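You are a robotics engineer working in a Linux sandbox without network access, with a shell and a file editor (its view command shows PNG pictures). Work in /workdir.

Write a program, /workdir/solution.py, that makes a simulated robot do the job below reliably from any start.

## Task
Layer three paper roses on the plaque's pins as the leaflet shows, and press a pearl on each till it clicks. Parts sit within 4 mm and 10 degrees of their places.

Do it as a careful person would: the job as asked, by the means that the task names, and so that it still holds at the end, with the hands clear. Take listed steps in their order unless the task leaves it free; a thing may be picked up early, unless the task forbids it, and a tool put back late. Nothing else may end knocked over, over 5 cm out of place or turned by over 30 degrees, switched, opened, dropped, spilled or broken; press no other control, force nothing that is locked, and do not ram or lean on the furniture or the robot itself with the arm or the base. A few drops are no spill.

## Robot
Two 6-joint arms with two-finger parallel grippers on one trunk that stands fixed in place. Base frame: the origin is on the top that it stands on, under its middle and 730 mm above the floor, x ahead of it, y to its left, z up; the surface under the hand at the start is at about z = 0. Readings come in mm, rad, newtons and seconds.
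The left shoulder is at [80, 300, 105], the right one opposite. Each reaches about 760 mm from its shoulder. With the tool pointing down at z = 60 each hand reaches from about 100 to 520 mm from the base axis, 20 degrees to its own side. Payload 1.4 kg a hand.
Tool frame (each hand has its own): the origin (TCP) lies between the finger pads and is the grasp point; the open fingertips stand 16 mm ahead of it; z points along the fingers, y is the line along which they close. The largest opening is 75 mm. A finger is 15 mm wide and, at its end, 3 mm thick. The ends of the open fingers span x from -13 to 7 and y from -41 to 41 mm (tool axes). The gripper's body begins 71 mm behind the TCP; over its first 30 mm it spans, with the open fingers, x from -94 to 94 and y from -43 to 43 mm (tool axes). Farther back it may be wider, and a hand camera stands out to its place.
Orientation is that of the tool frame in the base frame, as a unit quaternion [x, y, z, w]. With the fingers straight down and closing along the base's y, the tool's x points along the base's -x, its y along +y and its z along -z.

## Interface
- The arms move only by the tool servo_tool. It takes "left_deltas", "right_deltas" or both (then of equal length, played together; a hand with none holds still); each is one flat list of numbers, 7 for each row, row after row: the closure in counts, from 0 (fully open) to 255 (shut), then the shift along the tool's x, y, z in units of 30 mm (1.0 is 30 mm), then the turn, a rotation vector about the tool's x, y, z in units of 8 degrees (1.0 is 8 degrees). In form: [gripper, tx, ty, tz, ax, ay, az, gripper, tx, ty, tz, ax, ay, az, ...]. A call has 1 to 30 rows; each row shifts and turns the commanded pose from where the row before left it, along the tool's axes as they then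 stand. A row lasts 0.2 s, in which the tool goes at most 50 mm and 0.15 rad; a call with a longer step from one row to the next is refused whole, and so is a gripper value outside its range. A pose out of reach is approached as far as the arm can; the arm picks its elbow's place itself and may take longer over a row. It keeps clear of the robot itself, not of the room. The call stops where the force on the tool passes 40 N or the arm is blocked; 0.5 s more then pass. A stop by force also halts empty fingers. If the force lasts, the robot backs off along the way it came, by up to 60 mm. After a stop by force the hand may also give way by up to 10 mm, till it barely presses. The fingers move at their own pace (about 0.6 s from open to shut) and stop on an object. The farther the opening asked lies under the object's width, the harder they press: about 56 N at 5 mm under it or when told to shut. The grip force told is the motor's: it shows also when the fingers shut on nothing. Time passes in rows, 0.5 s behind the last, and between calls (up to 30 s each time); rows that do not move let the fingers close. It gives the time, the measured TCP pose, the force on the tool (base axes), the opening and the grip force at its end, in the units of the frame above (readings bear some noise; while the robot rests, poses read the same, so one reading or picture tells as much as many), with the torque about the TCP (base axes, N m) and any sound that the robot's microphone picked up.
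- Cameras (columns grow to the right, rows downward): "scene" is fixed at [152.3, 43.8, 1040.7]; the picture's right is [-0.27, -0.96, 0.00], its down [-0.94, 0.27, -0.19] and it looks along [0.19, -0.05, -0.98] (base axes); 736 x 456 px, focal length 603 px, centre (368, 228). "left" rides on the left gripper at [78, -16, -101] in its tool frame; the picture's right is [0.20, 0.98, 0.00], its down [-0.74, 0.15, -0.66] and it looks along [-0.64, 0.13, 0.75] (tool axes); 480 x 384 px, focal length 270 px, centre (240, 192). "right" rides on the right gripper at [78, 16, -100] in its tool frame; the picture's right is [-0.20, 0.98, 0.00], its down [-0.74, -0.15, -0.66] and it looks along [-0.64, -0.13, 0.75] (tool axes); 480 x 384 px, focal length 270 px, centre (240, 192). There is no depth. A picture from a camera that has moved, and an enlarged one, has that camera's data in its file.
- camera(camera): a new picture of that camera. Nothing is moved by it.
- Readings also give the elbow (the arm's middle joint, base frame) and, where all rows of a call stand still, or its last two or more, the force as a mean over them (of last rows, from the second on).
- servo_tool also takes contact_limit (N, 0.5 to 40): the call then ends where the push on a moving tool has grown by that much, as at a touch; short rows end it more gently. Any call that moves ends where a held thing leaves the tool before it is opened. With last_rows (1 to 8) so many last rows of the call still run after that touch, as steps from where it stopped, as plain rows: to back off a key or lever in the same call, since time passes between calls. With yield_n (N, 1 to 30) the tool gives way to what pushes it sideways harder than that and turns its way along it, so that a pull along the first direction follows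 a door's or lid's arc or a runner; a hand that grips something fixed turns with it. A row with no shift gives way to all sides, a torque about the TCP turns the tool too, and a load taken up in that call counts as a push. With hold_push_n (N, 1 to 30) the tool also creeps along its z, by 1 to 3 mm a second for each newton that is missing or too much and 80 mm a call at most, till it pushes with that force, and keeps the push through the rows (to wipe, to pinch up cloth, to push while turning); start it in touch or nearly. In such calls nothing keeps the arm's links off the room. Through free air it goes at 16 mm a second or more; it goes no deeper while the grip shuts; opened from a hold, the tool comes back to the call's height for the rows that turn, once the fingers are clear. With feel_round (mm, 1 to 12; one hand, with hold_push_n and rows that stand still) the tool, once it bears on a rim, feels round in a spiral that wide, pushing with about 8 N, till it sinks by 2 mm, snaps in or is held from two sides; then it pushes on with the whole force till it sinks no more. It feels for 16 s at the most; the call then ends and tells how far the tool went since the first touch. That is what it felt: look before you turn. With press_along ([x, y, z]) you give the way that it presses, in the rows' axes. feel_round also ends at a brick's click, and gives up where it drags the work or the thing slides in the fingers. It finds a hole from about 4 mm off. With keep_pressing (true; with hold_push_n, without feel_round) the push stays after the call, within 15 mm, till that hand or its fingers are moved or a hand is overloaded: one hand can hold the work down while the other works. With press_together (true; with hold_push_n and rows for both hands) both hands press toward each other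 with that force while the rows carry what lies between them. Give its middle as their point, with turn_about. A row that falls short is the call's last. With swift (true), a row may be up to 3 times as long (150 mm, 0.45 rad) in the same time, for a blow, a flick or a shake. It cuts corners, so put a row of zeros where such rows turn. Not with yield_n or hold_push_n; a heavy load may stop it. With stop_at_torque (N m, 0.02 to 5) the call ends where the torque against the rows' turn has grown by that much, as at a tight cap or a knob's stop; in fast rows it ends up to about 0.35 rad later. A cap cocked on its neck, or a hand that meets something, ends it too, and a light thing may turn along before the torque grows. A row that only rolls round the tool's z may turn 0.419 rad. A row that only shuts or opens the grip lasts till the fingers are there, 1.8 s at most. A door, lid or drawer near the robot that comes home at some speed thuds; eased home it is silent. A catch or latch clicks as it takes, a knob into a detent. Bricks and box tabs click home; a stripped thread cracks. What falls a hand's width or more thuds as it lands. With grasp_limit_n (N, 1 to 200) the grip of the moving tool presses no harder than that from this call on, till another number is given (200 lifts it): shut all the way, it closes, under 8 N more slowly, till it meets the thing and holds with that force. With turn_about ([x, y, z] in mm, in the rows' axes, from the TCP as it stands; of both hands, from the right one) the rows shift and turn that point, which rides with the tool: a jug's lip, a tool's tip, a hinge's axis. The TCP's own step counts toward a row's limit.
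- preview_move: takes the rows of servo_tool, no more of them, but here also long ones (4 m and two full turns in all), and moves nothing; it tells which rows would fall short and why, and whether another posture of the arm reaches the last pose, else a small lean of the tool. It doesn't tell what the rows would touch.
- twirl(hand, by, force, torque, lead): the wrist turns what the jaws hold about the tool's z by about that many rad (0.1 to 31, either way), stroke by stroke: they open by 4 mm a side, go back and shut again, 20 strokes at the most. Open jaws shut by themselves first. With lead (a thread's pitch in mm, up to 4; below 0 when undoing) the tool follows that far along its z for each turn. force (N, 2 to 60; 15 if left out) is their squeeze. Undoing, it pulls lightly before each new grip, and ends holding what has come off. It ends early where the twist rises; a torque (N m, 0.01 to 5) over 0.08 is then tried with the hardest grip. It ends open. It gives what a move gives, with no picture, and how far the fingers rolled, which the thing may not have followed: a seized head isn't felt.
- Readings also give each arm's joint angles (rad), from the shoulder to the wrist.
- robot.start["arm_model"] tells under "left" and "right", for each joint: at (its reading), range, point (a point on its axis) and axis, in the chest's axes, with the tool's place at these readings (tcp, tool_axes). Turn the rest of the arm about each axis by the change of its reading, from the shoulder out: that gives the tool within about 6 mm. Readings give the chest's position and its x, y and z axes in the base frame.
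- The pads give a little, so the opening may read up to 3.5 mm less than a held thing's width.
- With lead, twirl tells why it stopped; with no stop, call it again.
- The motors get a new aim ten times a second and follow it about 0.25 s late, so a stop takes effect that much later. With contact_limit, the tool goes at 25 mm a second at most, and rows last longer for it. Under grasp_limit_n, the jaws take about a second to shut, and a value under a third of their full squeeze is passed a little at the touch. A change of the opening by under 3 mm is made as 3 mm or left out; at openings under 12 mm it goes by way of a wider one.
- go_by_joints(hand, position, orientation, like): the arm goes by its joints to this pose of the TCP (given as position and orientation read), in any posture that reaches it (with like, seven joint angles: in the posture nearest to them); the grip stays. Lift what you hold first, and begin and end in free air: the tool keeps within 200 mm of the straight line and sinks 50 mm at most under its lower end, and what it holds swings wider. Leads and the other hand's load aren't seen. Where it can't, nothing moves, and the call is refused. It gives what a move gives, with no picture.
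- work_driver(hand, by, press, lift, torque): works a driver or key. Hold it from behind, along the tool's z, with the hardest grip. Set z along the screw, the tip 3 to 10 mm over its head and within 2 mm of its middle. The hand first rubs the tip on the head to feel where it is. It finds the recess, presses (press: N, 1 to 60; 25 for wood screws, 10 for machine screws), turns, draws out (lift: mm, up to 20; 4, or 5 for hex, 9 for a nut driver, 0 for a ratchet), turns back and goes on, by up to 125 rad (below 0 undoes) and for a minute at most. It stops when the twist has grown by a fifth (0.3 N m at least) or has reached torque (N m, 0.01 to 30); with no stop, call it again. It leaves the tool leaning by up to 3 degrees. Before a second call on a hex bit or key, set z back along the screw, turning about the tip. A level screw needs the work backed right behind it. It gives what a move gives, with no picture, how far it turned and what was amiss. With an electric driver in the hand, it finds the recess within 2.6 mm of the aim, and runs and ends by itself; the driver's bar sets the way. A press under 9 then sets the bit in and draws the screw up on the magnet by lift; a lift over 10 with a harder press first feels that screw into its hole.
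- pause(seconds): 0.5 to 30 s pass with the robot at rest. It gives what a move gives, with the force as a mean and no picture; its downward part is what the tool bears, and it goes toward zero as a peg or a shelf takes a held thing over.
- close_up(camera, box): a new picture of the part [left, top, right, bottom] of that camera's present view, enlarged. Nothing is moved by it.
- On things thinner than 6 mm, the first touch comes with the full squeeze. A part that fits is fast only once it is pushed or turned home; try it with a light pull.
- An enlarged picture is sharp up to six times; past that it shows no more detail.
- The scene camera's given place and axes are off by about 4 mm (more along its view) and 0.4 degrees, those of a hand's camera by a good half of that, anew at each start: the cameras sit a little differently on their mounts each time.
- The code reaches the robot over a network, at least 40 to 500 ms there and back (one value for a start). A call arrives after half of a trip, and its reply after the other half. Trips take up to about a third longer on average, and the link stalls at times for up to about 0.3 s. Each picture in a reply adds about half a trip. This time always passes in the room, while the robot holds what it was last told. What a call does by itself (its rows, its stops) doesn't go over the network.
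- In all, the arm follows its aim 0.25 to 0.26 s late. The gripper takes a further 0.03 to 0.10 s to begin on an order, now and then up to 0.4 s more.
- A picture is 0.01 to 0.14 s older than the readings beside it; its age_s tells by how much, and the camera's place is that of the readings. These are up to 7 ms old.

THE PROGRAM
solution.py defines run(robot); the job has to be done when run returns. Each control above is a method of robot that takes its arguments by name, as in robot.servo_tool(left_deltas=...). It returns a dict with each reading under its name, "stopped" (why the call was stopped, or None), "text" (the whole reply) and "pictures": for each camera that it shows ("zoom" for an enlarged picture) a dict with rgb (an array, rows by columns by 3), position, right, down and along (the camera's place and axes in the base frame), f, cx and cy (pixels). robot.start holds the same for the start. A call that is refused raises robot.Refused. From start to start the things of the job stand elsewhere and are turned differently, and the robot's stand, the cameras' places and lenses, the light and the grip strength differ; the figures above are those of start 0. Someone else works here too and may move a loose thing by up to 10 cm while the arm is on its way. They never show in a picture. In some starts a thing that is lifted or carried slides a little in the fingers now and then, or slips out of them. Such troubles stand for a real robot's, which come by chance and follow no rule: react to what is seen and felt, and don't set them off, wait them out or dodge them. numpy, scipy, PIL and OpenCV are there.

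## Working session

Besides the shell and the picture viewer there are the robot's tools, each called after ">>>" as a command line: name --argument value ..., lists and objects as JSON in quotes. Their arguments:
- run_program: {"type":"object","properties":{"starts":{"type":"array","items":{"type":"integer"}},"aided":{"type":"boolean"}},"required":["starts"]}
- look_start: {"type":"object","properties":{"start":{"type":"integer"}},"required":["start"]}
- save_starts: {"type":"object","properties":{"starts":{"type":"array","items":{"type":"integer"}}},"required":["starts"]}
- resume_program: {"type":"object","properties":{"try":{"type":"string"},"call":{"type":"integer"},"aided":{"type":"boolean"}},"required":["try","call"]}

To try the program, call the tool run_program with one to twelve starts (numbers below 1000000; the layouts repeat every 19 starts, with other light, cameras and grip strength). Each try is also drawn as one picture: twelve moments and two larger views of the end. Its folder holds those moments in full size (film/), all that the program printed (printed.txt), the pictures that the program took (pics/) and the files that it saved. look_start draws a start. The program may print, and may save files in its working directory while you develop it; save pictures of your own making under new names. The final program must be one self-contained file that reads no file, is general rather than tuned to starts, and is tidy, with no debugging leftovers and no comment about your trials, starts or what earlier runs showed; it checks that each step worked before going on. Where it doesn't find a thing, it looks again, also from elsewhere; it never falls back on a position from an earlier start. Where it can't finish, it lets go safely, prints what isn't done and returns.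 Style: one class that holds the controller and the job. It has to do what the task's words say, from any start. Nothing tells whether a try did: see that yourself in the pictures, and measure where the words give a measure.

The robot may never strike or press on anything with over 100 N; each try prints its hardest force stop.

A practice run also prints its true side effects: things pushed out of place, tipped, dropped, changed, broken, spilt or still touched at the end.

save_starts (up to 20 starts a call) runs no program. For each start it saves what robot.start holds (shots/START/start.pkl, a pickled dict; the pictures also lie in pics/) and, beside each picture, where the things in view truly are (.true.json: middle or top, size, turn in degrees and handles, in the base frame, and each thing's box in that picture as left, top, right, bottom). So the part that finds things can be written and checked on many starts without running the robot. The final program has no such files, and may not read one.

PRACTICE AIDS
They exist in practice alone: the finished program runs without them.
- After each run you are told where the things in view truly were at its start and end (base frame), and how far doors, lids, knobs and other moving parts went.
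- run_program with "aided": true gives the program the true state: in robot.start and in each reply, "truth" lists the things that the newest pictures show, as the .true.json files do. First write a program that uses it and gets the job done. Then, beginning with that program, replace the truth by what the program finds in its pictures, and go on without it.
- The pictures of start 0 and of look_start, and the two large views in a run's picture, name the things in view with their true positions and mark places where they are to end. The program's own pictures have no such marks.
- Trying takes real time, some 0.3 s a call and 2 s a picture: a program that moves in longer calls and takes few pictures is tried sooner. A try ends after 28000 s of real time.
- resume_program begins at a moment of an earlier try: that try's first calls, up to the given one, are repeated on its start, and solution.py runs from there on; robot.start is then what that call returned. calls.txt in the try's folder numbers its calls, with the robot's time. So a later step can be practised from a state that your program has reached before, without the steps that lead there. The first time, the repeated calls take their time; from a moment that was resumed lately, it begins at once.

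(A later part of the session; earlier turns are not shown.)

```bash
cd /workdir && cat src/a_head.py src/b_arm.py
```

```text
"""Layer three paper roses on the plaque's pins and press a pearl on each.

The hand cameras find their true place from the grid of the mat, which corrects the soft arms.
Lengths are in mm and angles in rad, in a frame that is tied to the mat's grid.
"""
from types import SimpleNamespace as Record

import cv2
import numpy as np
from scipy import ndimage
from scipy.spatial.transform import Rotation

SIDES = ("left", "right")
UP = np.array([0.0, 0.0, 1.0])

# The mat, the plaque and its pins (in the plaque's frame, from left to right).
MAT_TOP, GRID = 9.0, 20.0
MAT_HALF = np.array([160.0, 380.0])
PLAQUE_EDGE, PLAQUE_TOP, PIN_TOP = 22.15, 23.0, 53.0
PLAQUE_HALF = np.array([62.0, 114.85])
PINS = np.array([[12.0, 72.0], [24.0, 0.0], [12.0, -72.0]])
# The leaflet stands behind the mat and leans back: its foot from the mat's middle, half its width, its slope.
LEAFLET_FOOT, LEAFLET_HALF, LEAFLET_SLOPE = 186.0, 215.0, 0.36

# The leaflet's recipe: the kinds in their order, and the roses' colours from left to right.
STEPS = ("leaf", "large", "medium", "small", "pearl")
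ROSES = ("pink", "yellow", "teal")
KINDS_OF_COLOUR = dict(green=STEPS[:1], pink=STEPS[1:4], teal=STEPS[1:4], yellow=STEPS[1:], white=STEPS[4:])
# Outlines of the parts (radius, height above the base), and their widths between the pads.
PROFILES = dict(leaf=((7.5, 0), (29.5, 8)), large=((7.5, 0), (17, 5), (24, 11.5)), medium=((7.5, 0), (14, 6), (18.2, 12.5)),
                small=((7.3, 0), (11, 7), (12.4, 13)), pearl=((6.25, 0), (6.25, 7.5), (7, 13.2), (5.9, 16), (3.6, 17.5), (0.5, 18)))
WIDTHS = dict(leaf=58.0, large=47.0, medium=36.0, small=25.0, pearl=14.0)
SQUEEZE = dict(leaf=4, large=4, medium=4, small=4, pearl=20)
# Up to this lean of the tool, in degrees, its camera still sees the hole of a held part.
HOLE_IN_VIEW = dict(leaf=24, large=20, medium=12, small=4, pearl=12)
NAMES = dict(leaf="leaf layer", large="large petal layer", medium="medium petal layer", small="small petal layer", pearl="pearl")
# Heights above a part's base: its middle, a layer's hub, the next layer's base, a pearl's sleeve and its top.
MIDDLE, HUB, PITCH, SLEEVE, PEARL = 7.0, 4.5, 5.5, 7.5, 18.0
HOLE = 2.55

# The gripper, in its tool frame: straight pieces of one finger's outline, with sample counts.
TIP = 16.0
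FINGER_OUTLINE = (((-7.0, -0.1, 14.3), (-46.7, 2.1, -29.8), 14), ((5.7, 2.5, 16.4), (6.0, 7.0, -8.1), 10),
                  ((6.2, 8.8, -15.2), (6.3, 19.8, -41.6), 12), ((6.7, 2.1, 13.9), (4.1, 2.6, 17.8), 4),
                  ((4.8, 0.3, 16.0), (-2.4, 0.2, 15.8), 5))
FULL_OPENING, SPARE_OPENING = 75.0, 14.0
LEANS = np.radians([-36, -32, -28, -22, -15, -8, 0, 4, 8, 12, 16, 20, 24, 28, 32, 36])
FLIP_LEANS = np.radians([-60, -52, -44, 44, 52, 60])
CLEAR_HEIGHT = 80.0
# The hand's camera, in the tool frame, must keep this far from its own arm's foot and shoulder.
CAMERA, CAMERA_ROOM, SHOULDER_HEIGHT = (78.0, 0.0, -101.0), 90.0, 105.0
# Where each hand looks first: distance from its arm's foot, degrees to its own side, height, lean.
FIRST_LOOKS = ((360, -20, 115, 0), (370, -45, 115, 0), (210, -65, 115, -8), (140, -35, 110, -10), (140, 25, 125, -5), (250, 15, 135, 0))

# How far a joint trails its aim through friction, before anything is learnt.
FRICTION = np.array([0.006, 0.023, 0.019, 0.015, 0.012, 0.015])
FRICTION_BIAS = np.array([0.0, -0.005, 0.002, -0.001, 0.0, 0.0])
# Spread of the arm's errors: joint zeros, sag, play, base place, camera mount, local remainder.
ERROR_SPREAD = np.r_[[0.012, 0.015, 0.025, 0.04, 0.03, 0.05], [1e-6, 0.006, 0.015, 0.02, 0.008, 1e-6], [0.0008] * 6,
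                     [40.0, 40.0, 2.5], [0.7] * 3, [0.003] * 3, [0.7] * 3, [0.003] * 3]
ERROR_MEAN = np.r_[[0, -0.01, 0, 0, 0, 0], [0, 0.012, 0, 0.05, 0.005, 0],
                   [-0.003, -0.0015, -0.0005, -0.001, -0.002, -0.001], [0] * 15]


def frame(rotation=None, position=(0.0, 0.0, 0.0)):
    pose = np.eye(4)
    if rotation is not None:
        pose[:3, :3] = rotation
    pose[:3, 3] = position
    return pose


def turn(vector):
    return cv2.Rodrigues(np.asarray(vector, float))[0]


def turn_vector(rotation):
    return Rotation.from_matrix(rotation).as_rotvec()


def inverse(pose):
    return frame(pose[:3, :3].T, -pose[:3, :3].T @ pose[:3, 3])


def carry(pose, points):
    return np.asarray(points, float) @ pose[:3, :3].T + pose[:3, 3]


def difference(pose, other):
    """The shift and the turn, in outer axes, that lead from other to pose."""
    return np.r_[pose[:3, 3] - other[:3, 3], turn_vector(pose[:3, :3] @ other[:3, :3].T)]


def nudged(pose, step):
    return frame(turn(step[3:6]) @ pose[:3, :3], pose[:3, 3] + step[:3])


def unit(vectors):
    return vectors / np.linalg.norm(vectors, axis=-1, keepdims=True)


def square_up(matrix):
    left, _, right = np.linalg.svd(np.asarray(matrix, float))
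    return left @ right


def attitude(heading, lean):
    """Tool orientation with the camera behind the fingers, which lean from straight down toward the heading."""
    return turn([0, 0, heading]) @ turn([0, -lean, 0]) @ np.diag([-1.0, 1.0, -1.0])


def pose_with(rotation, place, point=(0.0, 0.0, TIP)):
    """Tool pose that brings a point of the tool, by default between the fingertips, to a place."""
    return frame(rotation, place - rotation @ point)


def circle(radius, count=48):
    angle = np.arange(count) * 2 * np.pi / count
    return radius * np.c_[np.cos(angle), np.sin(angle), np.zeros(count)]


def box_distance(offsets, half):
    """Distance of points from the edge of a centred rectangle; below zero inside."""
    beyond = abs(offsets) - half
    return np.linalg.norm(np.maximum(beyond, 0), axis=-1) + np.minimum(beyond.max(-1), 0)


def standing(axes):
    """Rotations that tip the z axis over to these directions."""
    hinge = np.cross(UP, axes + np.array([1e-9, 0, 0]))
    angle = np.arccos(np.clip(axes[..., 2:], -1, 1))
    return Rotation.from_rotvec(unit(hinge) * angle).as_matrix()


def skin(kind):
    """Points all over a part's hull, from its middle, and their normals, as long as their share of the area."""
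    corners = np.array([(0, 0), *PROFILES[kind], (0, PROFILES[kind][-1][1])], float)
    spacing, points, normals = 0.9 + WIDTHS[kind] / 25, [], []
    for first, last in zip(corners, corners[1:]):
        outward, upward = last - first
        area = np.pi * (first[0] + last[0]) * np.hypot(outward, upward)
        index = np.arange(int(area / spacing ** 2) + 1) + 0.5
        share = index / len(index)
        if outward:
            share = (np.sqrt(first[0] ** 2 + share * (last[0] ** 2 - first[0] ** 2)) - first[0]) / outward
        spokes = np.c_[np.cos(2.4 * index), np.sin(2.4 * index), 0 * index]
        points.append((first[0] + share * outward)[:, None] * spokes + np.outer(first[1] + share * upward - MIDDLE, UP))
        normals.append(unit(upward * spokes - outward * UP) * area / len(index))
    return np.vstack(points), np.vstack(normals)


def project(view, points, pose=None):
    local = carry(inverse(view.pose if pose is None else pose), points)
    return local[..., :2] / np.maximum(local[..., 2:], 1.0) * view.focal + view.centre


def rays(view, pixels, pose=None):
    flat = (np.asarray(pixels, float) - view.centre) / view.focal
    return np.concatenate([flat, np.ones(flat.shape[:-1] + (1,))], -1) @ (view.pose if pose is None else pose)[:3, :3].T


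def on_level(view, pixels, height):
    ray = rays(view, pixels)
    return view.pose[:3, 3] + ray * (height - view.pose[2, 3]) / np.minimum(ray[..., 2:], -1e-3)


def sample(image, pixels):
    """The image's values at any array of pixel places; zero outside."""
    flat = np.asarray(pixels, np.float32).reshape(-1, 2)
    padded = np.zeros(((len(flat) // 1024 + 1) * 1024, 2), np.float32)
    padded[:len(flat)] = flat
    values = cv2.remap(image, padded.reshape(-1, 1024, 2), None, cv2.INTER_LINEAR)
    return values.reshape((-1,) + image.shape[2:])[:len(flat)].reshape(np.shape(pixels)[:-1] + image.shape[2:])


def widened(mask, radius):
    return cv2.distanceTransform((~mask).astype(np.uint8), cv2.DIST_L2, 5) <= radius


def opened(mask, radius):
    """What is left of a mask where a disc of this radius fits into it."""
    return widened(~widened(~mask, radius), radius) & mask


def slopes(view, blur):
    """Gradients of brightness and of two hues, along the columns and along the rows."""
    level = np.log(view.rgb.astype(np.float32) + 10)
    level = np.dstack([level.mean(2), level[..., 0] - level[..., 2], level[..., 0] - level[..., 1]])
    return [ndimage.gaussian_filter(level, (blur, blur, 0), order=order) for order in ((0, 1, 0), (1, 0, 0))]


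def edge_strength(gradients, pixels, normals):
    across = sample(gradients[0], pixels) * normals[..., :1] + sample(gradients[1], pixels) * normals[..., 1:]
    return np.linalg.norm(across, axis=-1)


def outline(view, points, tangents, pose=None):
    """Pixels of points on a curve, and the curve's normals there."""
    pixels = project(view, points, pose)
    along = unit(project(view, points + 0.01 * unit(tangents), pose) - pixels + 1e-9)
    return pixels, along[..., ::-1] * [1, -1]


class RoseJob:
    # ---------------------------------------------------------------- the arms

    def new_hand(self, side):
        start = self.robot.start
        model, real = start["arm_model"][side], [0, 1, 3, 4, 5, 6]
        chest = np.array(start["chest position"])
        hand = Record(side=side, zero=np.array(model["at"])[real], limits=np.array(model["range"])[real],
                      points=np.array(model["point"])[real] + chest, axes=unit(np.array(model["axis"])[real]),
                      rest=frame(square_up(np.transpose(model["tool_axes"])), model["tcp"] + chest),
                      errors=ERROR_MEAN.copy(), doubt=np.diag(ERROR_SPREAD ** 2),
                      friction=np.array([-FRICTION, FRICTION]) + FRICTION_BIAS, play=np.zeros(6), stuck=np.zeros(6), grip=0, load=None,
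                      mat_colour=np.array([120.0, 100.0, 100.0]), knows_mat=False, parked=False, adrift=False)
        hand.joints = self.joints_of(hand, start)
        hand.aim = hand.joints.copy()
        hand.opening = start[side + "_opening"]
        hand.mount = inverse(self.chain(hand, hand.joints)[0]) @ self.view_of(start["pictures"][side]).pose
        hand.told_mount = hand.mount
        return hand

    @staticmethod
    def chain(hand, joints):
        """Pose of the tool at these joint angles, and its Jacobian."""
        rotation, shift = np.eye(3), np.zeros(3)
        points, axes = np.empty((6, 3)), np.empty((6, 3))
        for index, (axis, point, angle) in enumerate(zip(hand.axes, hand.points, joints - hand.zero)):
            points[index], axes[index] = rotation @ point + shift, rotation @ axis
            rotation = rotation @ turn(axis * angle)
            shift = points[index] - rotation @ point
        pose = frame(rotation, shift) @ hand.rest
        return pose, np.vstack([np.cross(axes, pose[:3, 3] - points).T, axes.T])

    def joints_of(self, hand, reply):
        """Joint angles of a reply, sharpened by its finer reading of the tool's place."""
        joints = np.delete(reply[hand.side + "_joint angles"], 2)
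        pose, jacobian = self.chain(hand, joints)
        lever = jacobian[:3]
        miss = reply[hand.side + "_position"] - pose[:3, 3]
        return joints + lever.T @ np.linalg.solve(lever @ lever.T + 1e4 * np.eye(3), miss)

    def bending(self, hand, joints):
        """How the joint errors (zeros, sag under weight, play) add to the joint angles."""
        pose, jacobian = self.chain(hand, joints)
        weight = -(jacobian[2] + np.cross(jacobian[3:].T, pose[:3, :3] @ [-40, 0, -130])[:, 2]) / 400
        return np.hstack([np.eye(6), np.diag(weight), np.diag(hand.play)])

    def tool(self, hand, joints=None):
        """True pose of the tool, as far as the arm's errors are known."""
        joints = hand.joints if joints is None else joints
        pose = self.chain(hand, joints + self.bending(hand, joints) @ hand.errors[:18])[0]
        return nudged(pose, hand.errors[27:] + np.r_[hand.errors[18:21], 0, 0, 0])

    def camera(self, hand):
        """True pose of the hand's camera, and how it depends on the arm's errors."""
        tool = self.tool(hand)
        pose = tool @ nudged(hand.mount, hand.errors[21:27])
        swing = np.eye(6)
        swing[:3, 3:] = np.cross(pose[:3, 3] - tool[:3, 3], np.eye(3))
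        joints = swing @ self.chain(hand, hand.joints)[1] @ self.bending(hand, hand.joints)
        return pose, np.hstack([joints, np.eye(6)[:, :3], np.kron(np.eye(2), tool[:3, :3]), swing])

    def learn(self, hand, pose, certainty):
        """Kalman update of the arm's errors from a camera pose with its information matrix."""
        before, doubt = hand.errors.copy(), hand.doubt
        for _ in range(3):
            expected, effect = self.camera(hand)
            gain = doubt @ effect.T @ np.linalg.solve(certainty @ effect @ doubt @ effect.T + np.eye(6), certainty)
            hand.errors = before + gain @ (difference(pose, expected) + effect @ (hand.errors - before))
        hand.doubt = doubt - gain @ effect @ doubt

    def reach(self, hand, pose, margin=0.06):
        """Joint readings at which the tool truly has this pose; None if it is out of reach."""
        goal = nudged(pose, -hand.errors[27:] - np.r_[hand.errors[18:21], 0, 0, 0])
        camera = carry(goal, CAMERA) - np.r_[hand.points[0, :2], SHOULDER_HEIGHT]
        if np.linalg.norm(np.maximum(camera, (-np.inf, -np.inf, 0))) < CAMERA_ROOM:
            return None
        outward = goal[:2, 3] - hand.points[0, :2]
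        bearing = np.arctan2(outward[1], outward[0])
        roll = (np.arctan2(-goal[0, 1], goal[1, 1]) - bearing + np.pi) % (2 * np.pi) - np.pi
        joints = np.array([-bearing, 0.3, 1.5, 1.0, np.pi / 2, roll])
        for _ in range(14):
            now, jacobian = self.chain(hand, joints)
            step = np.linalg.lstsq(jacobian, difference(goal, now), rcond=None)[0]
            joints = joints + step / max(1.0, abs(step).max() / 0.5)
            if abs(step).max() < 1e-3:
                joints = joints - self.bending(hand, joints - hand.errors[:6]) @ hand.errors[:18]
                inside = (joints > hand.limits[:, 0] + margin) & (joints < hand.limits[:, 1] - margin)
                return joints if inside.all() and joints[2] > 0.35 else None
        return None

    def reach_leaning(self, hand, pose):
        """Like reach, but the tool leans outward about its fingertips as far as it must."""
        tips = carry(pose, [0, 0, TIP])
        axis = np.cross(unit(np.r_[tips[:2] - hand.points[0, :2], 0]), UP)
        for lean in np.radians([0, 1, 2, 4, 6, 9, 12, 16, 20, 25, 30, 36]):
            joints = self.reach(hand, pose_with(turn(axis * lean) @ pose[:3, :3], tips), 0.04)
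            if joints is not None:
                return joints
        return None

    # ---------------------------------------------------------------- moving

    def note(self, reply):
        """Take over a reply's readings."""
        for hand in self.hands.values():
            joints = self.joints_of(hand, reply)
            moved = np.linalg.norm(joints - hand.joints)
            if moved > 0.003:
                fade = np.r_[np.ones(27), np.full(6, np.exp(-0.05 - moved / 0.4))]
                hand.errors = hand.errors * fade
                hand.doubt = hand.doubt * np.outer(fade, fade) + np.diag(ERROR_SPREAD ** 2 * (1 - fade ** 2))
            hand.joints, hand.opening = joints, reply[hand.side + "_opening"]
        self.has_clicked |= any(sound in str(reply.get("heard")) for sound in ("snap", "click"))
        return reply

    def rows_to(self, hand, aim):
        """Rows that take the commanded pose on to a joint aim."""
        step = inverse(self.chain(hand, hand.aim)[0]) @ self.chain(hand, aim)[0]
        shift, twist = step[:3, 3], turn_vector(step[:3, :3])
        if np.linalg.norm(shift) > 48 or np.linalg.norm(twist) > 0.145:
            return self.rows_to(hand, (hand.aim + aim) / 2) + self.rows_to(hand, aim)
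        hand.aim = np.array(aim)
        return [[hand.grip, *(shift / 30), *(twist / np.radians(8))]]

    def play_aims(self, hand, aims, **options):
        """Send joint aims to the arm, one row or more for each."""
        rows = [row for aim in aims for row in self.rows_to(hand, aim)]
        was_adrift, hand.adrift = hand.adrift, True
        for first in range(0, len(rows), 30):
            deltas = np.round(rows[first:first + 30], 7).ravel().tolist()
            reply = self.note(self.robot.servo_tool(**{hand.side + "_deltas": deltas}, **options))
            if reply["stopped"] or "out of reach" in reply["text"]:
                raise RuntimeError(reply["stopped"] or "the arm can't get there")
        hand.adrift = was_adrift
        if hand.load and hand.opening < hand.load.width - 5:
            raise RuntimeError("the part has slipped out of the fingers")

    def regain(self, hand):
        """After a move that was cut short, lift the tool, and make its commanded pose known by commanding it outright."""
        hand.aim = hand.joints
        self.go(hand, [self.raised(self.tool(hand), CLEAR_HEIGHT + 10)], 15)
        pose = self.chain(hand, hand.aim)[0]
        self.note(self.robot.go_by_joints(hand=hand.side, position=pose[:3, 3].tolist(), like=np.insert(hand.aim, 2, 0).tolist(),
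                                          orientation=Rotation.from_matrix(pose[:3, :3]).as_quat().tolist()))
        hand.adrift = False

    def follow(self, hand, path):
        """Lead the joints along a path, aiming ahead of each by its friction, and leave them slack at its end."""
        start, aims = hand.joints, []
        place, sense = start.copy(), np.zeros(6)
        middle, half = hand.friction.mean(0), np.diff(hand.friction, axis=0)[0] / 2
        for joints in path:
            moving = abs(joints - place) > 0.0008
            sense = np.where(moving, np.sign(joints - place), sense)
            place = np.where(moving, joints, place)
            aims.append(place + middle + sense * half + hand.stuck * (hand.stuck * sense > 0))
        aims = np.clip(aims + aims[-1:] * 2 + [place + middle], *(hand.limits + [0.002, -0.002]).T)
        self.play_aims(hand, aims)
        if abs(hand.joints - place).max() > 0.15:
            hand.adrift = True
            raise RuntimeError("the arm hasn't followed")
        went = hand.joints - start
        stayed = (abs(went) < 0.0012) & (abs(place - start) < 0.02)
        hand.stuck = np.where(stayed, np.clip(hand.stuck * (hand.stuck * sense >= 0) + 0.15 * sense * FRICTION,
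                                              -0.6 * FRICTION, 0.6 * FRICTION), 0)
        for index in np.flatnonzero(sense * ~stayed):
            lag = np.clip(sense[index] * (aims[-2, index] - hand.joints[index]), 0.4 * FRICTION[index], 1.7 * FRICTION[index])
            side = int(sense[index] > 0)
            hand.friction[side, index] += 0.25 * (sense[index] * lag - hand.friction[side, index])
        hand.play = np.where(sense * ~stayed != 0, sense, hand.play)

    def leg(self, hand, start, end, step=30.0):
        """Joint path that takes the tool straight from start to end, easing in and out."""
        first, last = self.chain(hand, start)[0], self.chain(hand, end)[0]
        length = max(np.linalg.norm(last[:3, 3] - first[:3, 3]) / step, abs(end - start).max() / 0.12)
        share = np.linspace(0, 1, int(1.3 * length) + 3)[1:]
        base = hand.points[0, :2]
        nearest = min(np.linalg.norm(first[:2, 3] - base), np.linalg.norm(last[:2, 3] - base), 280)
        path = []
        for part in share - 0.6 * np.sin(2 * np.pi * share) / (2 * np.pi):
            joints = start + part * (end - start)
            goal = first[:3, 3] + part * (last[:3, 3] - first[:3, 3])
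            goal[:2] = base + (goal[:2] - base) * max(1.0, nearest / np.linalg.norm(goal[:2] - base))
            for _ in range(3):
                pose, jacobian = self.chain(hand, joints)
                spread = np.array([[1, 0, 0, 0, 0, 0], [0, 1, 0, -1, 0, 0], [0, 0, 1, -1, 0, 0]], float).T
                if joints[3] > hand.limits[3, 1] - 0.06:
                    spread[3] = 0
                joints = joints + spread @ np.linalg.solve(jacobian[:3] @ spread, goal - pose[:3, 3])
                joints = np.clip(joints, hand.limits[:, 0] + 0.05, hand.limits[:, 1] - 0.05)
            path.append(joints)
        return path[:-1] + [end]

    def go(self, hand, poses, step=30.0):
        """Take the tool straight through these true poses."""
        path = [hand.joints]
        for pose in poses:
            joints = self.reach_leaning(hand, pose)
            if joints is None:
                raise RuntimeError("a pose is out of reach")
            path += self.leg(hand, path[-1], joints, step)
        self.follow(hand, path[1:])

    def shift(self, hand, point, by):
        """Shift a point that rides with the tool a little, by the shoulder and two wrist joints alone."""
        tool, jacobian = self.tool(hand), self.chain(hand, hand.joints)[1]
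        lever = jacobian[:3] + np.cross(jacobian[3:].T, point - tool[:3, 3]).T
        change = np.zeros(6)
        change[[1, 3, 4]] = np.linalg.solve(lever[:, [1, 3, 4]], by)
        change[abs(change) * np.linalg.norm(lever, axis=0) < [1, 0.7, 1, 0.25, 0.25, 1]] = 0
        self.follow(hand, [hand.joints + change])

    def bear_down(self, hand, most, is_through):
        """Press straight down, harder and harder, by aiming up to so many mm too deep; then ease off."""
        slack, lever = hand.aim, self.chain(hand, hand.joints)[1][2]
        for excess in np.arange(10.0, most + 1, 4.0):
            self.play_aims(hand, [slack - excess * lever / (lever @ lever)] * 3)
            if is_through():
                break
        self.play_aims(hand, [slack] * 2)

    def set_grip(self, hand, opening, rows=1, **options):
        hand.grip = int(round(np.clip(255 * (1 - opening / FULL_OPENING), 0, 255)))
        self.play_aims(hand, [hand.aim] * rows, **options)
```

```bash
cd /workdir && cat src/c_see.py src/d_hole.py
```

```text
    # ---------------------------------------------------------------- the cameras' true places

    @staticmethod
    def view_of(picture):
        pose = frame(square_up(np.transpose([picture["right"], picture["down"], picture["along"]])), picture["position"])
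        return Record(rgb=np.asarray(picture["rgb"]), focal=picture["f"], pose=pose,
                      centre=np.array([picture["cx"], picture["cy"]]) - 0.5)

    def look(self, hand):
        """A picture from the hand, with the camera's true pose."""
        view = self.view_of(self.robot.camera(camera=hand.side)["pictures"][hand.side])
        pose, jacobian = self.chain(hand, hand.joints)
        hand.joints = hand.joints + np.linalg.solve(jacobian, difference(view.pose @ inverse(hand.told_mount), pose))
        self.locate(hand, view)
        return view

    def enlarge(self, hand, view, point, radius):
        """An enlarged picture round a point of the view that the hand still has."""
        size = np.array(view.rgb.shape[1::-1], float)
        half = size / size[1] * max(radius * view.focal / np.linalg.norm(point - view.pose[:3, 3]), size[1] / 12)
        middle = np.clip(project(view, point), half, size - half)
        box = np.r_[middle - half, middle + half].round().tolist()
        close = self.view_of(self.robot.close_up(camera=hand.side, box=box)["pictures"]["zoom"])
        close.pose, close.side = view.pose, hand.side
        close.scale = close.focal / np.linalg.norm(point - view.pose[:3, 3])
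        close.free = self.free_of_gripper(hand, close)
        left, top, right, bottom = map(int, box)
        gain = np.median(close.rgb, (0, 1)) / np.median(view.rgb[top:bottom, left:right], (0, 1))
        close.mat_colour = view.mat_colour * gain
        return close

    @staticmethod
    def finger_outline(opening):
        points, tangents = [], []
        for sign in (-1, 1):
            for first, last, count in FINGER_OUTLINE:
                ends = (np.array([first, last]) + [0, opening / 2, 0]) * [1, sign, 1]
                points.append(np.linspace(ends[0], ends[1], count))
                tangents.append(np.tile(ends[1] - ends[0], (count, 1)))
        return np.vstack(points), np.vstack(tangents)

    def fit_mount(self, hand, views):
        """Find where the camera sits on the gripper from the outline of the open fingers."""
        view, told = views[0], hand.mount
        gradients = [slopes(each, 1.2) for each in views]
        points, tangents = self.finger_outline(FULL_OPENING)

        def strength(pixels, normals):
            return np.mean([np.minimum(edge_strength(each, pixels, normals), 0.12) for each in gradients], 0)

        shifts = np.mgrid[-7:7.1:0.5, -7:7.1:0.5, -12:12.1:1.0].reshape(3, -1).T @ told[:3, :3].T
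        score = strength(project(view, points - shifts[:, None], told), outline(view, points, tangents, told)[1])
        change = np.r_[shifts[np.minimum(score, 0.05).mean(1).argmax()], 0, 0, 0]
        for span in (2.5, 1.5, 1.2, 1.2):
            pixels, normals = outline(view, points, tangents, nudged(told, change))
            offsets = np.linspace(-span, span, 31)
            found = strength(pixels[:, None] + offsets[:, None] * normals[:, None], normals[:, None])
            miss = (found ** 6) @ offsets / ((found ** 6).sum(1) + 1e-15)
            weight = np.minimum(found.max(1) / 0.05, 1) / (1 + (2 * miss / span) ** 2) / 0.4 ** 2
            effect = np.transpose([((project(view, points, nudged(told, change + 1e-4 * each)) - pixels) * normals).sum(1)
                                   for each in np.eye(6)]) / 1e-4
            prior = np.diag([1 / 4.0 ** 2] * 3 + [1 / 0.003 ** 2] * 3)
            change += np.linalg.solve((effect.T * weight) @ effect + prior, (effect.T * weight) @ miss - prior @ change)
        hand.mount = nudged(told, change)

    @staticmethod
    def free_of_gripper(hand, view):
        """1 where the view shows the room, 0 on its own gripper and at its border."""
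        finger = np.array([(7, 0, 16), (7, 3, 16), (-6, 0, 16), (-6, 3, 16), (7, 8, -12), (-30, 0, -12), (7, 0, -12)])
        root = np.array([(7, 8, -12), (-30, 0, -12), (7, 0, -12), (8, 28, -55), (-75, 0, -62), (10, -1, -70), (8, 30, -70)])
        shapes = [(shape + [0, hand.opening / 2, 0]) * [1, sign, 1] for shape in (finger, root) for sign in (-1, 1)]
        shapes.append(np.array([(x, y, z) for x in (-60, 8) for y in (-60, 60) for z in (-68, -90)]))
        free = np.zeros(view.rgb.shape[:2], np.float32)
        free[1:-1, 1:-1] = 1
        for shape in shapes:
            cv2.fillConvexPoly(free, cv2.convexHull(project(view, shape, hand.mount).round().astype(np.int32)), 0)
        return cv2.erode(free, np.ones((5, 5), np.uint8))

    @staticmethod
    def grid_pieces(view):
        """Straight pieces of the mat's light lines: their ends, the axis that they cross, and their lengths."""
        rgb = view.rgb.astype(np.float32)
        level = np.log(rgb.mean(2) + 8)
        du, dv, duu, duv, dvv = (ndimage.gaussian_filter(level, 1.1, order=order)
                                 for order in ((0, 1), (1, 0), (0, 2), (1, 1), (2, 0)))
        bend = (duu + dvv) / 2 - np.hypot((duu - dvv) / 2, duv)
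        angle = np.arctan2(-2 * duv, dvv - duu) / 2
        normal = np.dstack([np.cos(angle), np.sin(angle)])
        offset = -(du * normal[..., 0] + dv * normal[..., 1]) / np.minimum(bend, -1e-6)
        red, green, blue = np.moveaxis(cv2.GaussianBlur(rgb, (0, 0), 2.0), 2, 0)
        ridge = (bend < -0.006) & (abs(duu + dvv - bend) < -0.45 * bend) & (abs(offset) * abs(normal).max(2) < 0.6)
        ridge &= (red > 0.98 * green) & (red < 1.5 * green) & (blue > 0.8 * green) & (blue < 1.12 * red)
        ridge[:3] = ridge[-3:] = ridge[:, :3] = ridge[:, -3:] = False
        rows, columns = np.nonzero(ridge)
        pixels = np.c_[columns, rows] + normal[ridge] * offset[ridge][:, None]
        run = abs(on_level(view, pixels + normal[ridge][:, ::-1] * [1, -1], MAT_TOP) - on_level(view, pixels, MAT_TOP))
        pieces = []
        for axis in (0, 1):
            chosen = (run[:, axis] < 0.58 * run[:, 1 - axis]) & (rays(view, pixels)[:, 2] < -0.2)
            mask = np.zeros(ridge.shape, np.uint8)
            mask[rows[chosen], columns[chosen]] = 1
            count, labels = cv2.connectedComponents(mask)
            label, own = labels[rows[chosen], columns[chosen]], pixels[chosen]
            size = np.maximum(np.bincount(label, minlength=count), 1)
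            middle = np.transpose([np.bincount(label, each, count) / size for each in own.T])
            u, v = (own - middle[label]).T
            uu, uv, vv = (np.bincount(label, each, count) / size for each in (u * u, u * v, v * v))
            long = (uu + vv) / 2 + np.hypot((uu - vv) / 2, uv)
            slant = np.arctan2(2 * uv, uu - vv) / 2
            half = np.c_[np.cos(slant), np.sin(slant)] * np.sqrt(long)[:, None]
            straight = (size >= 7) & (uu + vv - long < 0.35 ** 2)
            pieces.append(np.c_[middle - half, middle + half, np.full(count, axis), np.minimum(size, 40)][straight])
        pieces = np.vstack(pieces)
        return pieces[:, :4].reshape(-1, 2, 2), pieces[:, 4].astype(int), pieces[:, 5]

    @staticmethod
    def rough_grid_pose(view, ends, axis, size):
        """Camera pose from the grid alone, but for whole cells sideways."""
        pose = view.pose.copy()
        along = np.eye(3)[1 - axis]
        for tolerance in (0.1, 0.07, 0.05, 0.03, 0.02, 0.015, 0.01, 0.01):
            sight = rays(view, ends, pose)
            plane = unit(np.cross(sight[:, 0], sight[:, 1]))
            miss, effect = (plane * along).sum(1), np.cross(plane, along)
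            weight = size ** 2 / (1 + (miss / tolerance) ** 2) ** 2
            pose[:3, :3] = turn(-np.linalg.solve((effect.T * weight) @ effect + np.eye(3),
                                                 (effect.T * weight) @ miss)) @ pose[:3, :3]
        sight = rays(view, ends.mean(1), pose)
        spread = sight[:, :2] / np.maximum(-sight[:, 2:], 0.05)
        weight = size * (abs(miss) < 0.04) / (1 + (spread ** 2).sum(1))
        heights = pose[2, 3] - MAT_TOP + np.arange(-25, 25, 0.5)
        waves = np.exp(2j * np.pi * heights[:, None] * spread[np.arange(len(axis)), axis] / GRID)
        phases = np.transpose([waves @ (weight * (axis == each)) for each in (0, 1)])
        best = abs(phases).sum(1).argmax()
        place = -np.angle(phases[best]) * GRID / (2 * np.pi)
        pose[:3, 3] = *(place + np.round((pose[:2, 3] - place) / GRID) * GRID), heights[best] + MAT_TOP
        return pose

    @staticmethod
    def fit_grid(view, ends, axis, size, pose, prior):
        """Refine a camera pose on the grid: the pose, its information matrix and the pieces that fit."""
        pixels, axis, size = ends.reshape(-1, 2), np.repeat(axis, 2), np.repeat(size, 2)
        index, expected = np.arange(len(axis)), view.pose
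        for tolerance in (6, 4, 3, 2, 1.5, 1, 0.7, 0.5, 0.4, 0.4):
            sight = rays(view, pixels, pose)
            fall = np.minimum(sight[:, 2], -0.05)
            depth = (MAT_TOP - pose[2, 3]) / fall
            slide = np.eye(3)[axis] - np.outer(sight[index, axis] / fall, UP)
            scale = view.focal / depth / np.linalg.norm(slide, axis=1)
            miss = ((pose[axis, 3] + sight[index, axis] * depth + GRID / 2) % GRID - GRID / 2) * scale
            effect = np.c_[slide, np.cross(sight * depth[:, None], slide)] * scale[:, None]
            weight = size / 20 / (1 + (miss / tolerance) ** 2) ** 2 / max(0.3, tolerance / 2) ** 2
            certainty = (effect.T * weight) @ effect
            pose = nudged(pose, -np.linalg.solve(certainty + prior,
                                                 (effect.T * weight) @ miss + prior @ difference(pose, expected)))
        return pose, certainty, (abs(miss) < 0.7).reshape(-1, 2).all(1)

    def locate(self, hand, view):
        """Give a hand's view its true pose, and learn the arm's errors from it."""
        view.pose, effect = self.camera(hand)
        view.side, view.opening, view.on_grid = hand.side, hand.opening, np.zeros((0, 2))
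        view.free = self.free_of_gripper(hand, view)
        ends, axis, size = self.grid_pieces(view)
        useful = sample(view.free, ends.mean(1)) > 0.99
        if hand.knows_mat:
            useful &= box_distance(on_level(view, ends.mean(1), MAT_TOP)[:, :2] - self.mat, MAT_HALF) < 0
        ends, axis, size = ends[useful], axis[useful], size[useful]
        doubt = effect @ hand.doubt @ effect.T
        for roughly in (False, True)[int(np.trace(doubt[:3, :3]) > 3.0 ** 2):] if len(axis) >= 10 else ():
            start = self.rough_grid_pose(view, ends, axis, size) if roughly else view.pose
            prior = np.linalg.inv(doubt) / (100 if roughly else 1)
            pose, _, fits = self.fit_grid(view, ends, axis, size, start, prior)
            places = on_level(view, ends.mean(1), MAT_TOP)[:, :2]
            near = np.linalg.norm(places - places[:, None], axis=2) < 1.5 * GRID
            gridded = (near @ (size * fits) > 0.6 * (near @ size)) & (near @ (fits & (axis == 0))) & (near @ (fits & (axis == 1)))
            if (gridded & fits).sum() >= (30 if roughly else 10) and size[gridded].sum() > 0.25 * size.sum():
                pose, certainty, fits = self.fit_grid(view, ends[gridded], axis[gridded], size[gridded], pose, prior)
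                if roughly:
                    pose[:2, 3] -= self.whole_cells(difference(pose, view.pose), doubt)
                self.learn(hand, pose, certainty)
                view.pose = self.camera(hand)[0]
                lines = on_level(view, ends[gridded][fits].mean(1), MAT_TOP)
                view.on_grid = lines[:, :2]
                hand.mat_colour = np.median(sample(view.rgb, project(view, lines + [5, 5, 0])), 0)
                break
        view.mat_colour = hand.mat_colour

    @staticmethod
    def whole_cells(miss, doubt):
        """By how many whole cells a grid pose is off, judged by how the arm's errors hang together."""
        likely = doubt[:2, 2:] @ np.linalg.solve(doubt[2:, 2:], miss[2:])
        return np.round((miss[:2] - likely) / GRID) * GRID

    # ---------------------------------------------------------------- the plaque

    def plaque_frame(self, place=None):
        x, y, angle = self.plaque if place is None else place
        return frame(turn([0, 0, angle]), (x, y, 0))

    def pin(self, index):
        return carry(self.plaque_frame(), [*PINS[index], PIN_TOP])

    def plaque_outline(self, view):
        """Points, in the plaque's frame, where the view sees its top edge right against the mat, and outward normals."""
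        eye = carry(inverse(self.plaque_frame()), view.pose[:3, 3])
        points, normals = [np.zeros((0, 3))], [np.zeros((0, 3))]
        for axis in (0, 1):
            for sign in (-1, 1):
                if sign * eye[axis] < PLAQUE_HALF[axis] + 4:
                    run = np.arange(4 - PLAQUE_HALF[1 - axis], PLAQUE_HALF[1 - axis] - 3, 3.0)
                    edge = np.full((len(run), 3), PLAQUE_EDGE)
                    edge[:, axis], edge[:, 1 - axis] = sign * PLAQUE_HALF[axis], run
                    points.append(edge)
                    normals.append(np.tile(sign * np.eye(3)[axis], (len(run), 1)))
        return np.vstack(points), np.vstack(normals)

    def find_plaque(self, views):
        """Rough place of the plaque: the white rectangle in the views, seen from above."""
        cell, corner = 2.0, np.array([60.0, -400.0])
        places = np.dstack([*np.moveaxis(np.moveaxis(np.mgrid[:260, :400], 0, 2) * cell + corner, 2, 0),
                            np.full((260, 400), PLAQUE_TOP)])
        vote = np.zeros(places.shape[:2], np.float32)
        for view in views:
            pixels = project(view, places)
            white = (sample(view.rgb, pixels) / view.mat_colour).min(2) > 1.4
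            vote += (2 * white - 1) * (sample(view.free, pixels) > 0.99)
        best = (0.0, None)
        for angle in np.radians(np.arange(-45, 46, 1.5)):
            local = abs(np.moveaxis(np.mgrid[-75:76, -75:76], 0, 2) * cell @ turn([0, 0, angle])[:2, :2]) - PLAQUE_HALF
            shape = np.where(local.max(2) < 0, 1.0, np.where(local.max(2) < 14, -2.0, 0.0)).astype(np.float32)
            score = cv2.filter2D(np.sign(vote), -1, shape, borderType=cv2.BORDER_CONSTANT)
            if score.max() > best[0]:
                best = score.max(), np.r_[np.array(np.unravel_index(score.argmax(), score.shape)) * cell + corner, angle]
        return best[1] if best[0] * cell ** 2 > 0.3 * 4 * PLAQUE_HALF.prod() else None

    def track_plaque(self, view):
        """Refine the plaque's place, together with the camera's, on its edges; False if they aren't there."""
        hand = self.hands[view.side]
        effect = self.camera(hand)[1]
        prior = np.zeros((9, 9))
        prior[:6, :6] = np.linalg.inv(effect @ hand.doubt @ effect.T)
        prior[6:, 6:] = np.diag([1 / 3.0 ** 2, 1 / 3.0 ** 2, 1 / 0.03 ** 2])
        points, outward = self.plaque_outline(view)
        level = ndimage.gaussian_filter(view.rgb.min(2).astype(np.float32), 0.7)
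        change = np.zeros(9)

        def pixels_of(change, shift=0.0):
            places = carry(self.plaque_frame(self.plaque + change[6:]), points + shift * outward)
            return project(view, places, nudged(view.pose, change))

        free = sample(view.free, pixels_of(change)) > 0.99
        for span in (9.0, 5.0, 2.5, 2.0):
            pixels = pixels_of(change)
            normals = outline(view, carry(self.plaque_frame(), points), np.cross(UP, outward) @ self.plaque_frame()[:3, :3].T)[1]
            normals *= np.sign(((pixels_of(change, 0.5) - pixels) * normals).sum(1))[:, None]
            offsets = np.arange(-span, span + 0.01, 0.25)
            line = pixels[:, None] + offsets[:, None] * normals[:, None]
            inner, outer = sample(level, line - 0.7 * normals[:, None]), sample(level, line + 0.7 * normals[:, None])
            drop = np.maximum(inner - outer, 0)
            best = drop.argmax(1)
            sharp = drop * (abs(offsets - offsets[best][:, None]) <= 1.0)
            miss = sharp ** 3 @ offsets / ((sharp ** 3).sum(1) + 1e-9)
            edge = pixels + miss[:, None] * normals
            found = free & (sample(level, edge - 2 * normals) > 1.45 * sample(level, edge + 2 * normals) + 4)
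            found &= (best > 0) & (best < len(offsets) - 1)
            effect = np.transpose([((pixels_of(change + 1e-4 * each) - pixels) * normals).sum(1) for each in np.eye(9)]) / 1e-4
            step = np.zeros(9)
            for tolerance in (span, span / 2, span / 4):
                weight = found / (1 + ((miss - effect @ step) / tolerance) ** 2) ** 2 / 0.6 ** 2
                step = np.linalg.solve((effect.T * weight) @ effect + prior, (effect.T * weight) @ miss - prior @ change)
            change += step
        fits = found & (abs(miss - effect @ step) < 0.8)
        view.plaque_fit = [int((fits & (outward[:, axis] != 0)).sum()) for axis in (0, 1)], int(free.sum())
        unmoved = np.linalg.norm(change[6:] * [1, 1, 100]) < 1.0
        if (min(view.plaque_fit[0]) < 6 and not unmoved) or fits.sum() < max(15, 0.35 * free.sum()):
            return False
        self.plaque = self.plaque + change[6:]
        self.learn(hand, nudged(view.pose, change), np.diag([1e4] * 3 + [1e8] * 3))
        view.pose = self.camera(hand)[0]
        return True
    def find_mark(self, close, kind, base, axis, span):
        """Pixel of a part's base, found within span of base by a layer's hole or a pearl's sleeve, and how clear that is."""
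        spokes = circle(1) @ standing(axis).T
        points = base + HOLE * spokes + HUB * axis
        if kind == "pearl":
            sight = close.pose[:3, 3] - base
            spokes = spokes[spokes @ unit(sight - (sight @ axis) * axis) > 0.4]
            points = base + PROFILES[kind][0][0] * np.vstack([spokes, spokes]) + np.repeat([0, SLEEVE], len(spokes))[:, None] * axis
            spokes = np.vstack([spokes, spokes])
        pixels, normals = outline(close, points, np.cross(axis, spokes))
        gradients = slopes(close, 1.3)
        best, usual = np.zeros(2), None
        for width, step in ((span * close.scale, 1.0), (1.5, 0.1)):
            shifts = best + np.mgrid[-width:width + 0.01:step, -width:width + 0.01:step].reshape(2, -1).T
            score = np.sqrt(edge_strength(gradients, pixels + shifts[:, None], normals)).mean(1)
            best, usual = shifts[score.argmax()], usual or np.median(score)
        return project(close, base) + best, score.max() / usual
```

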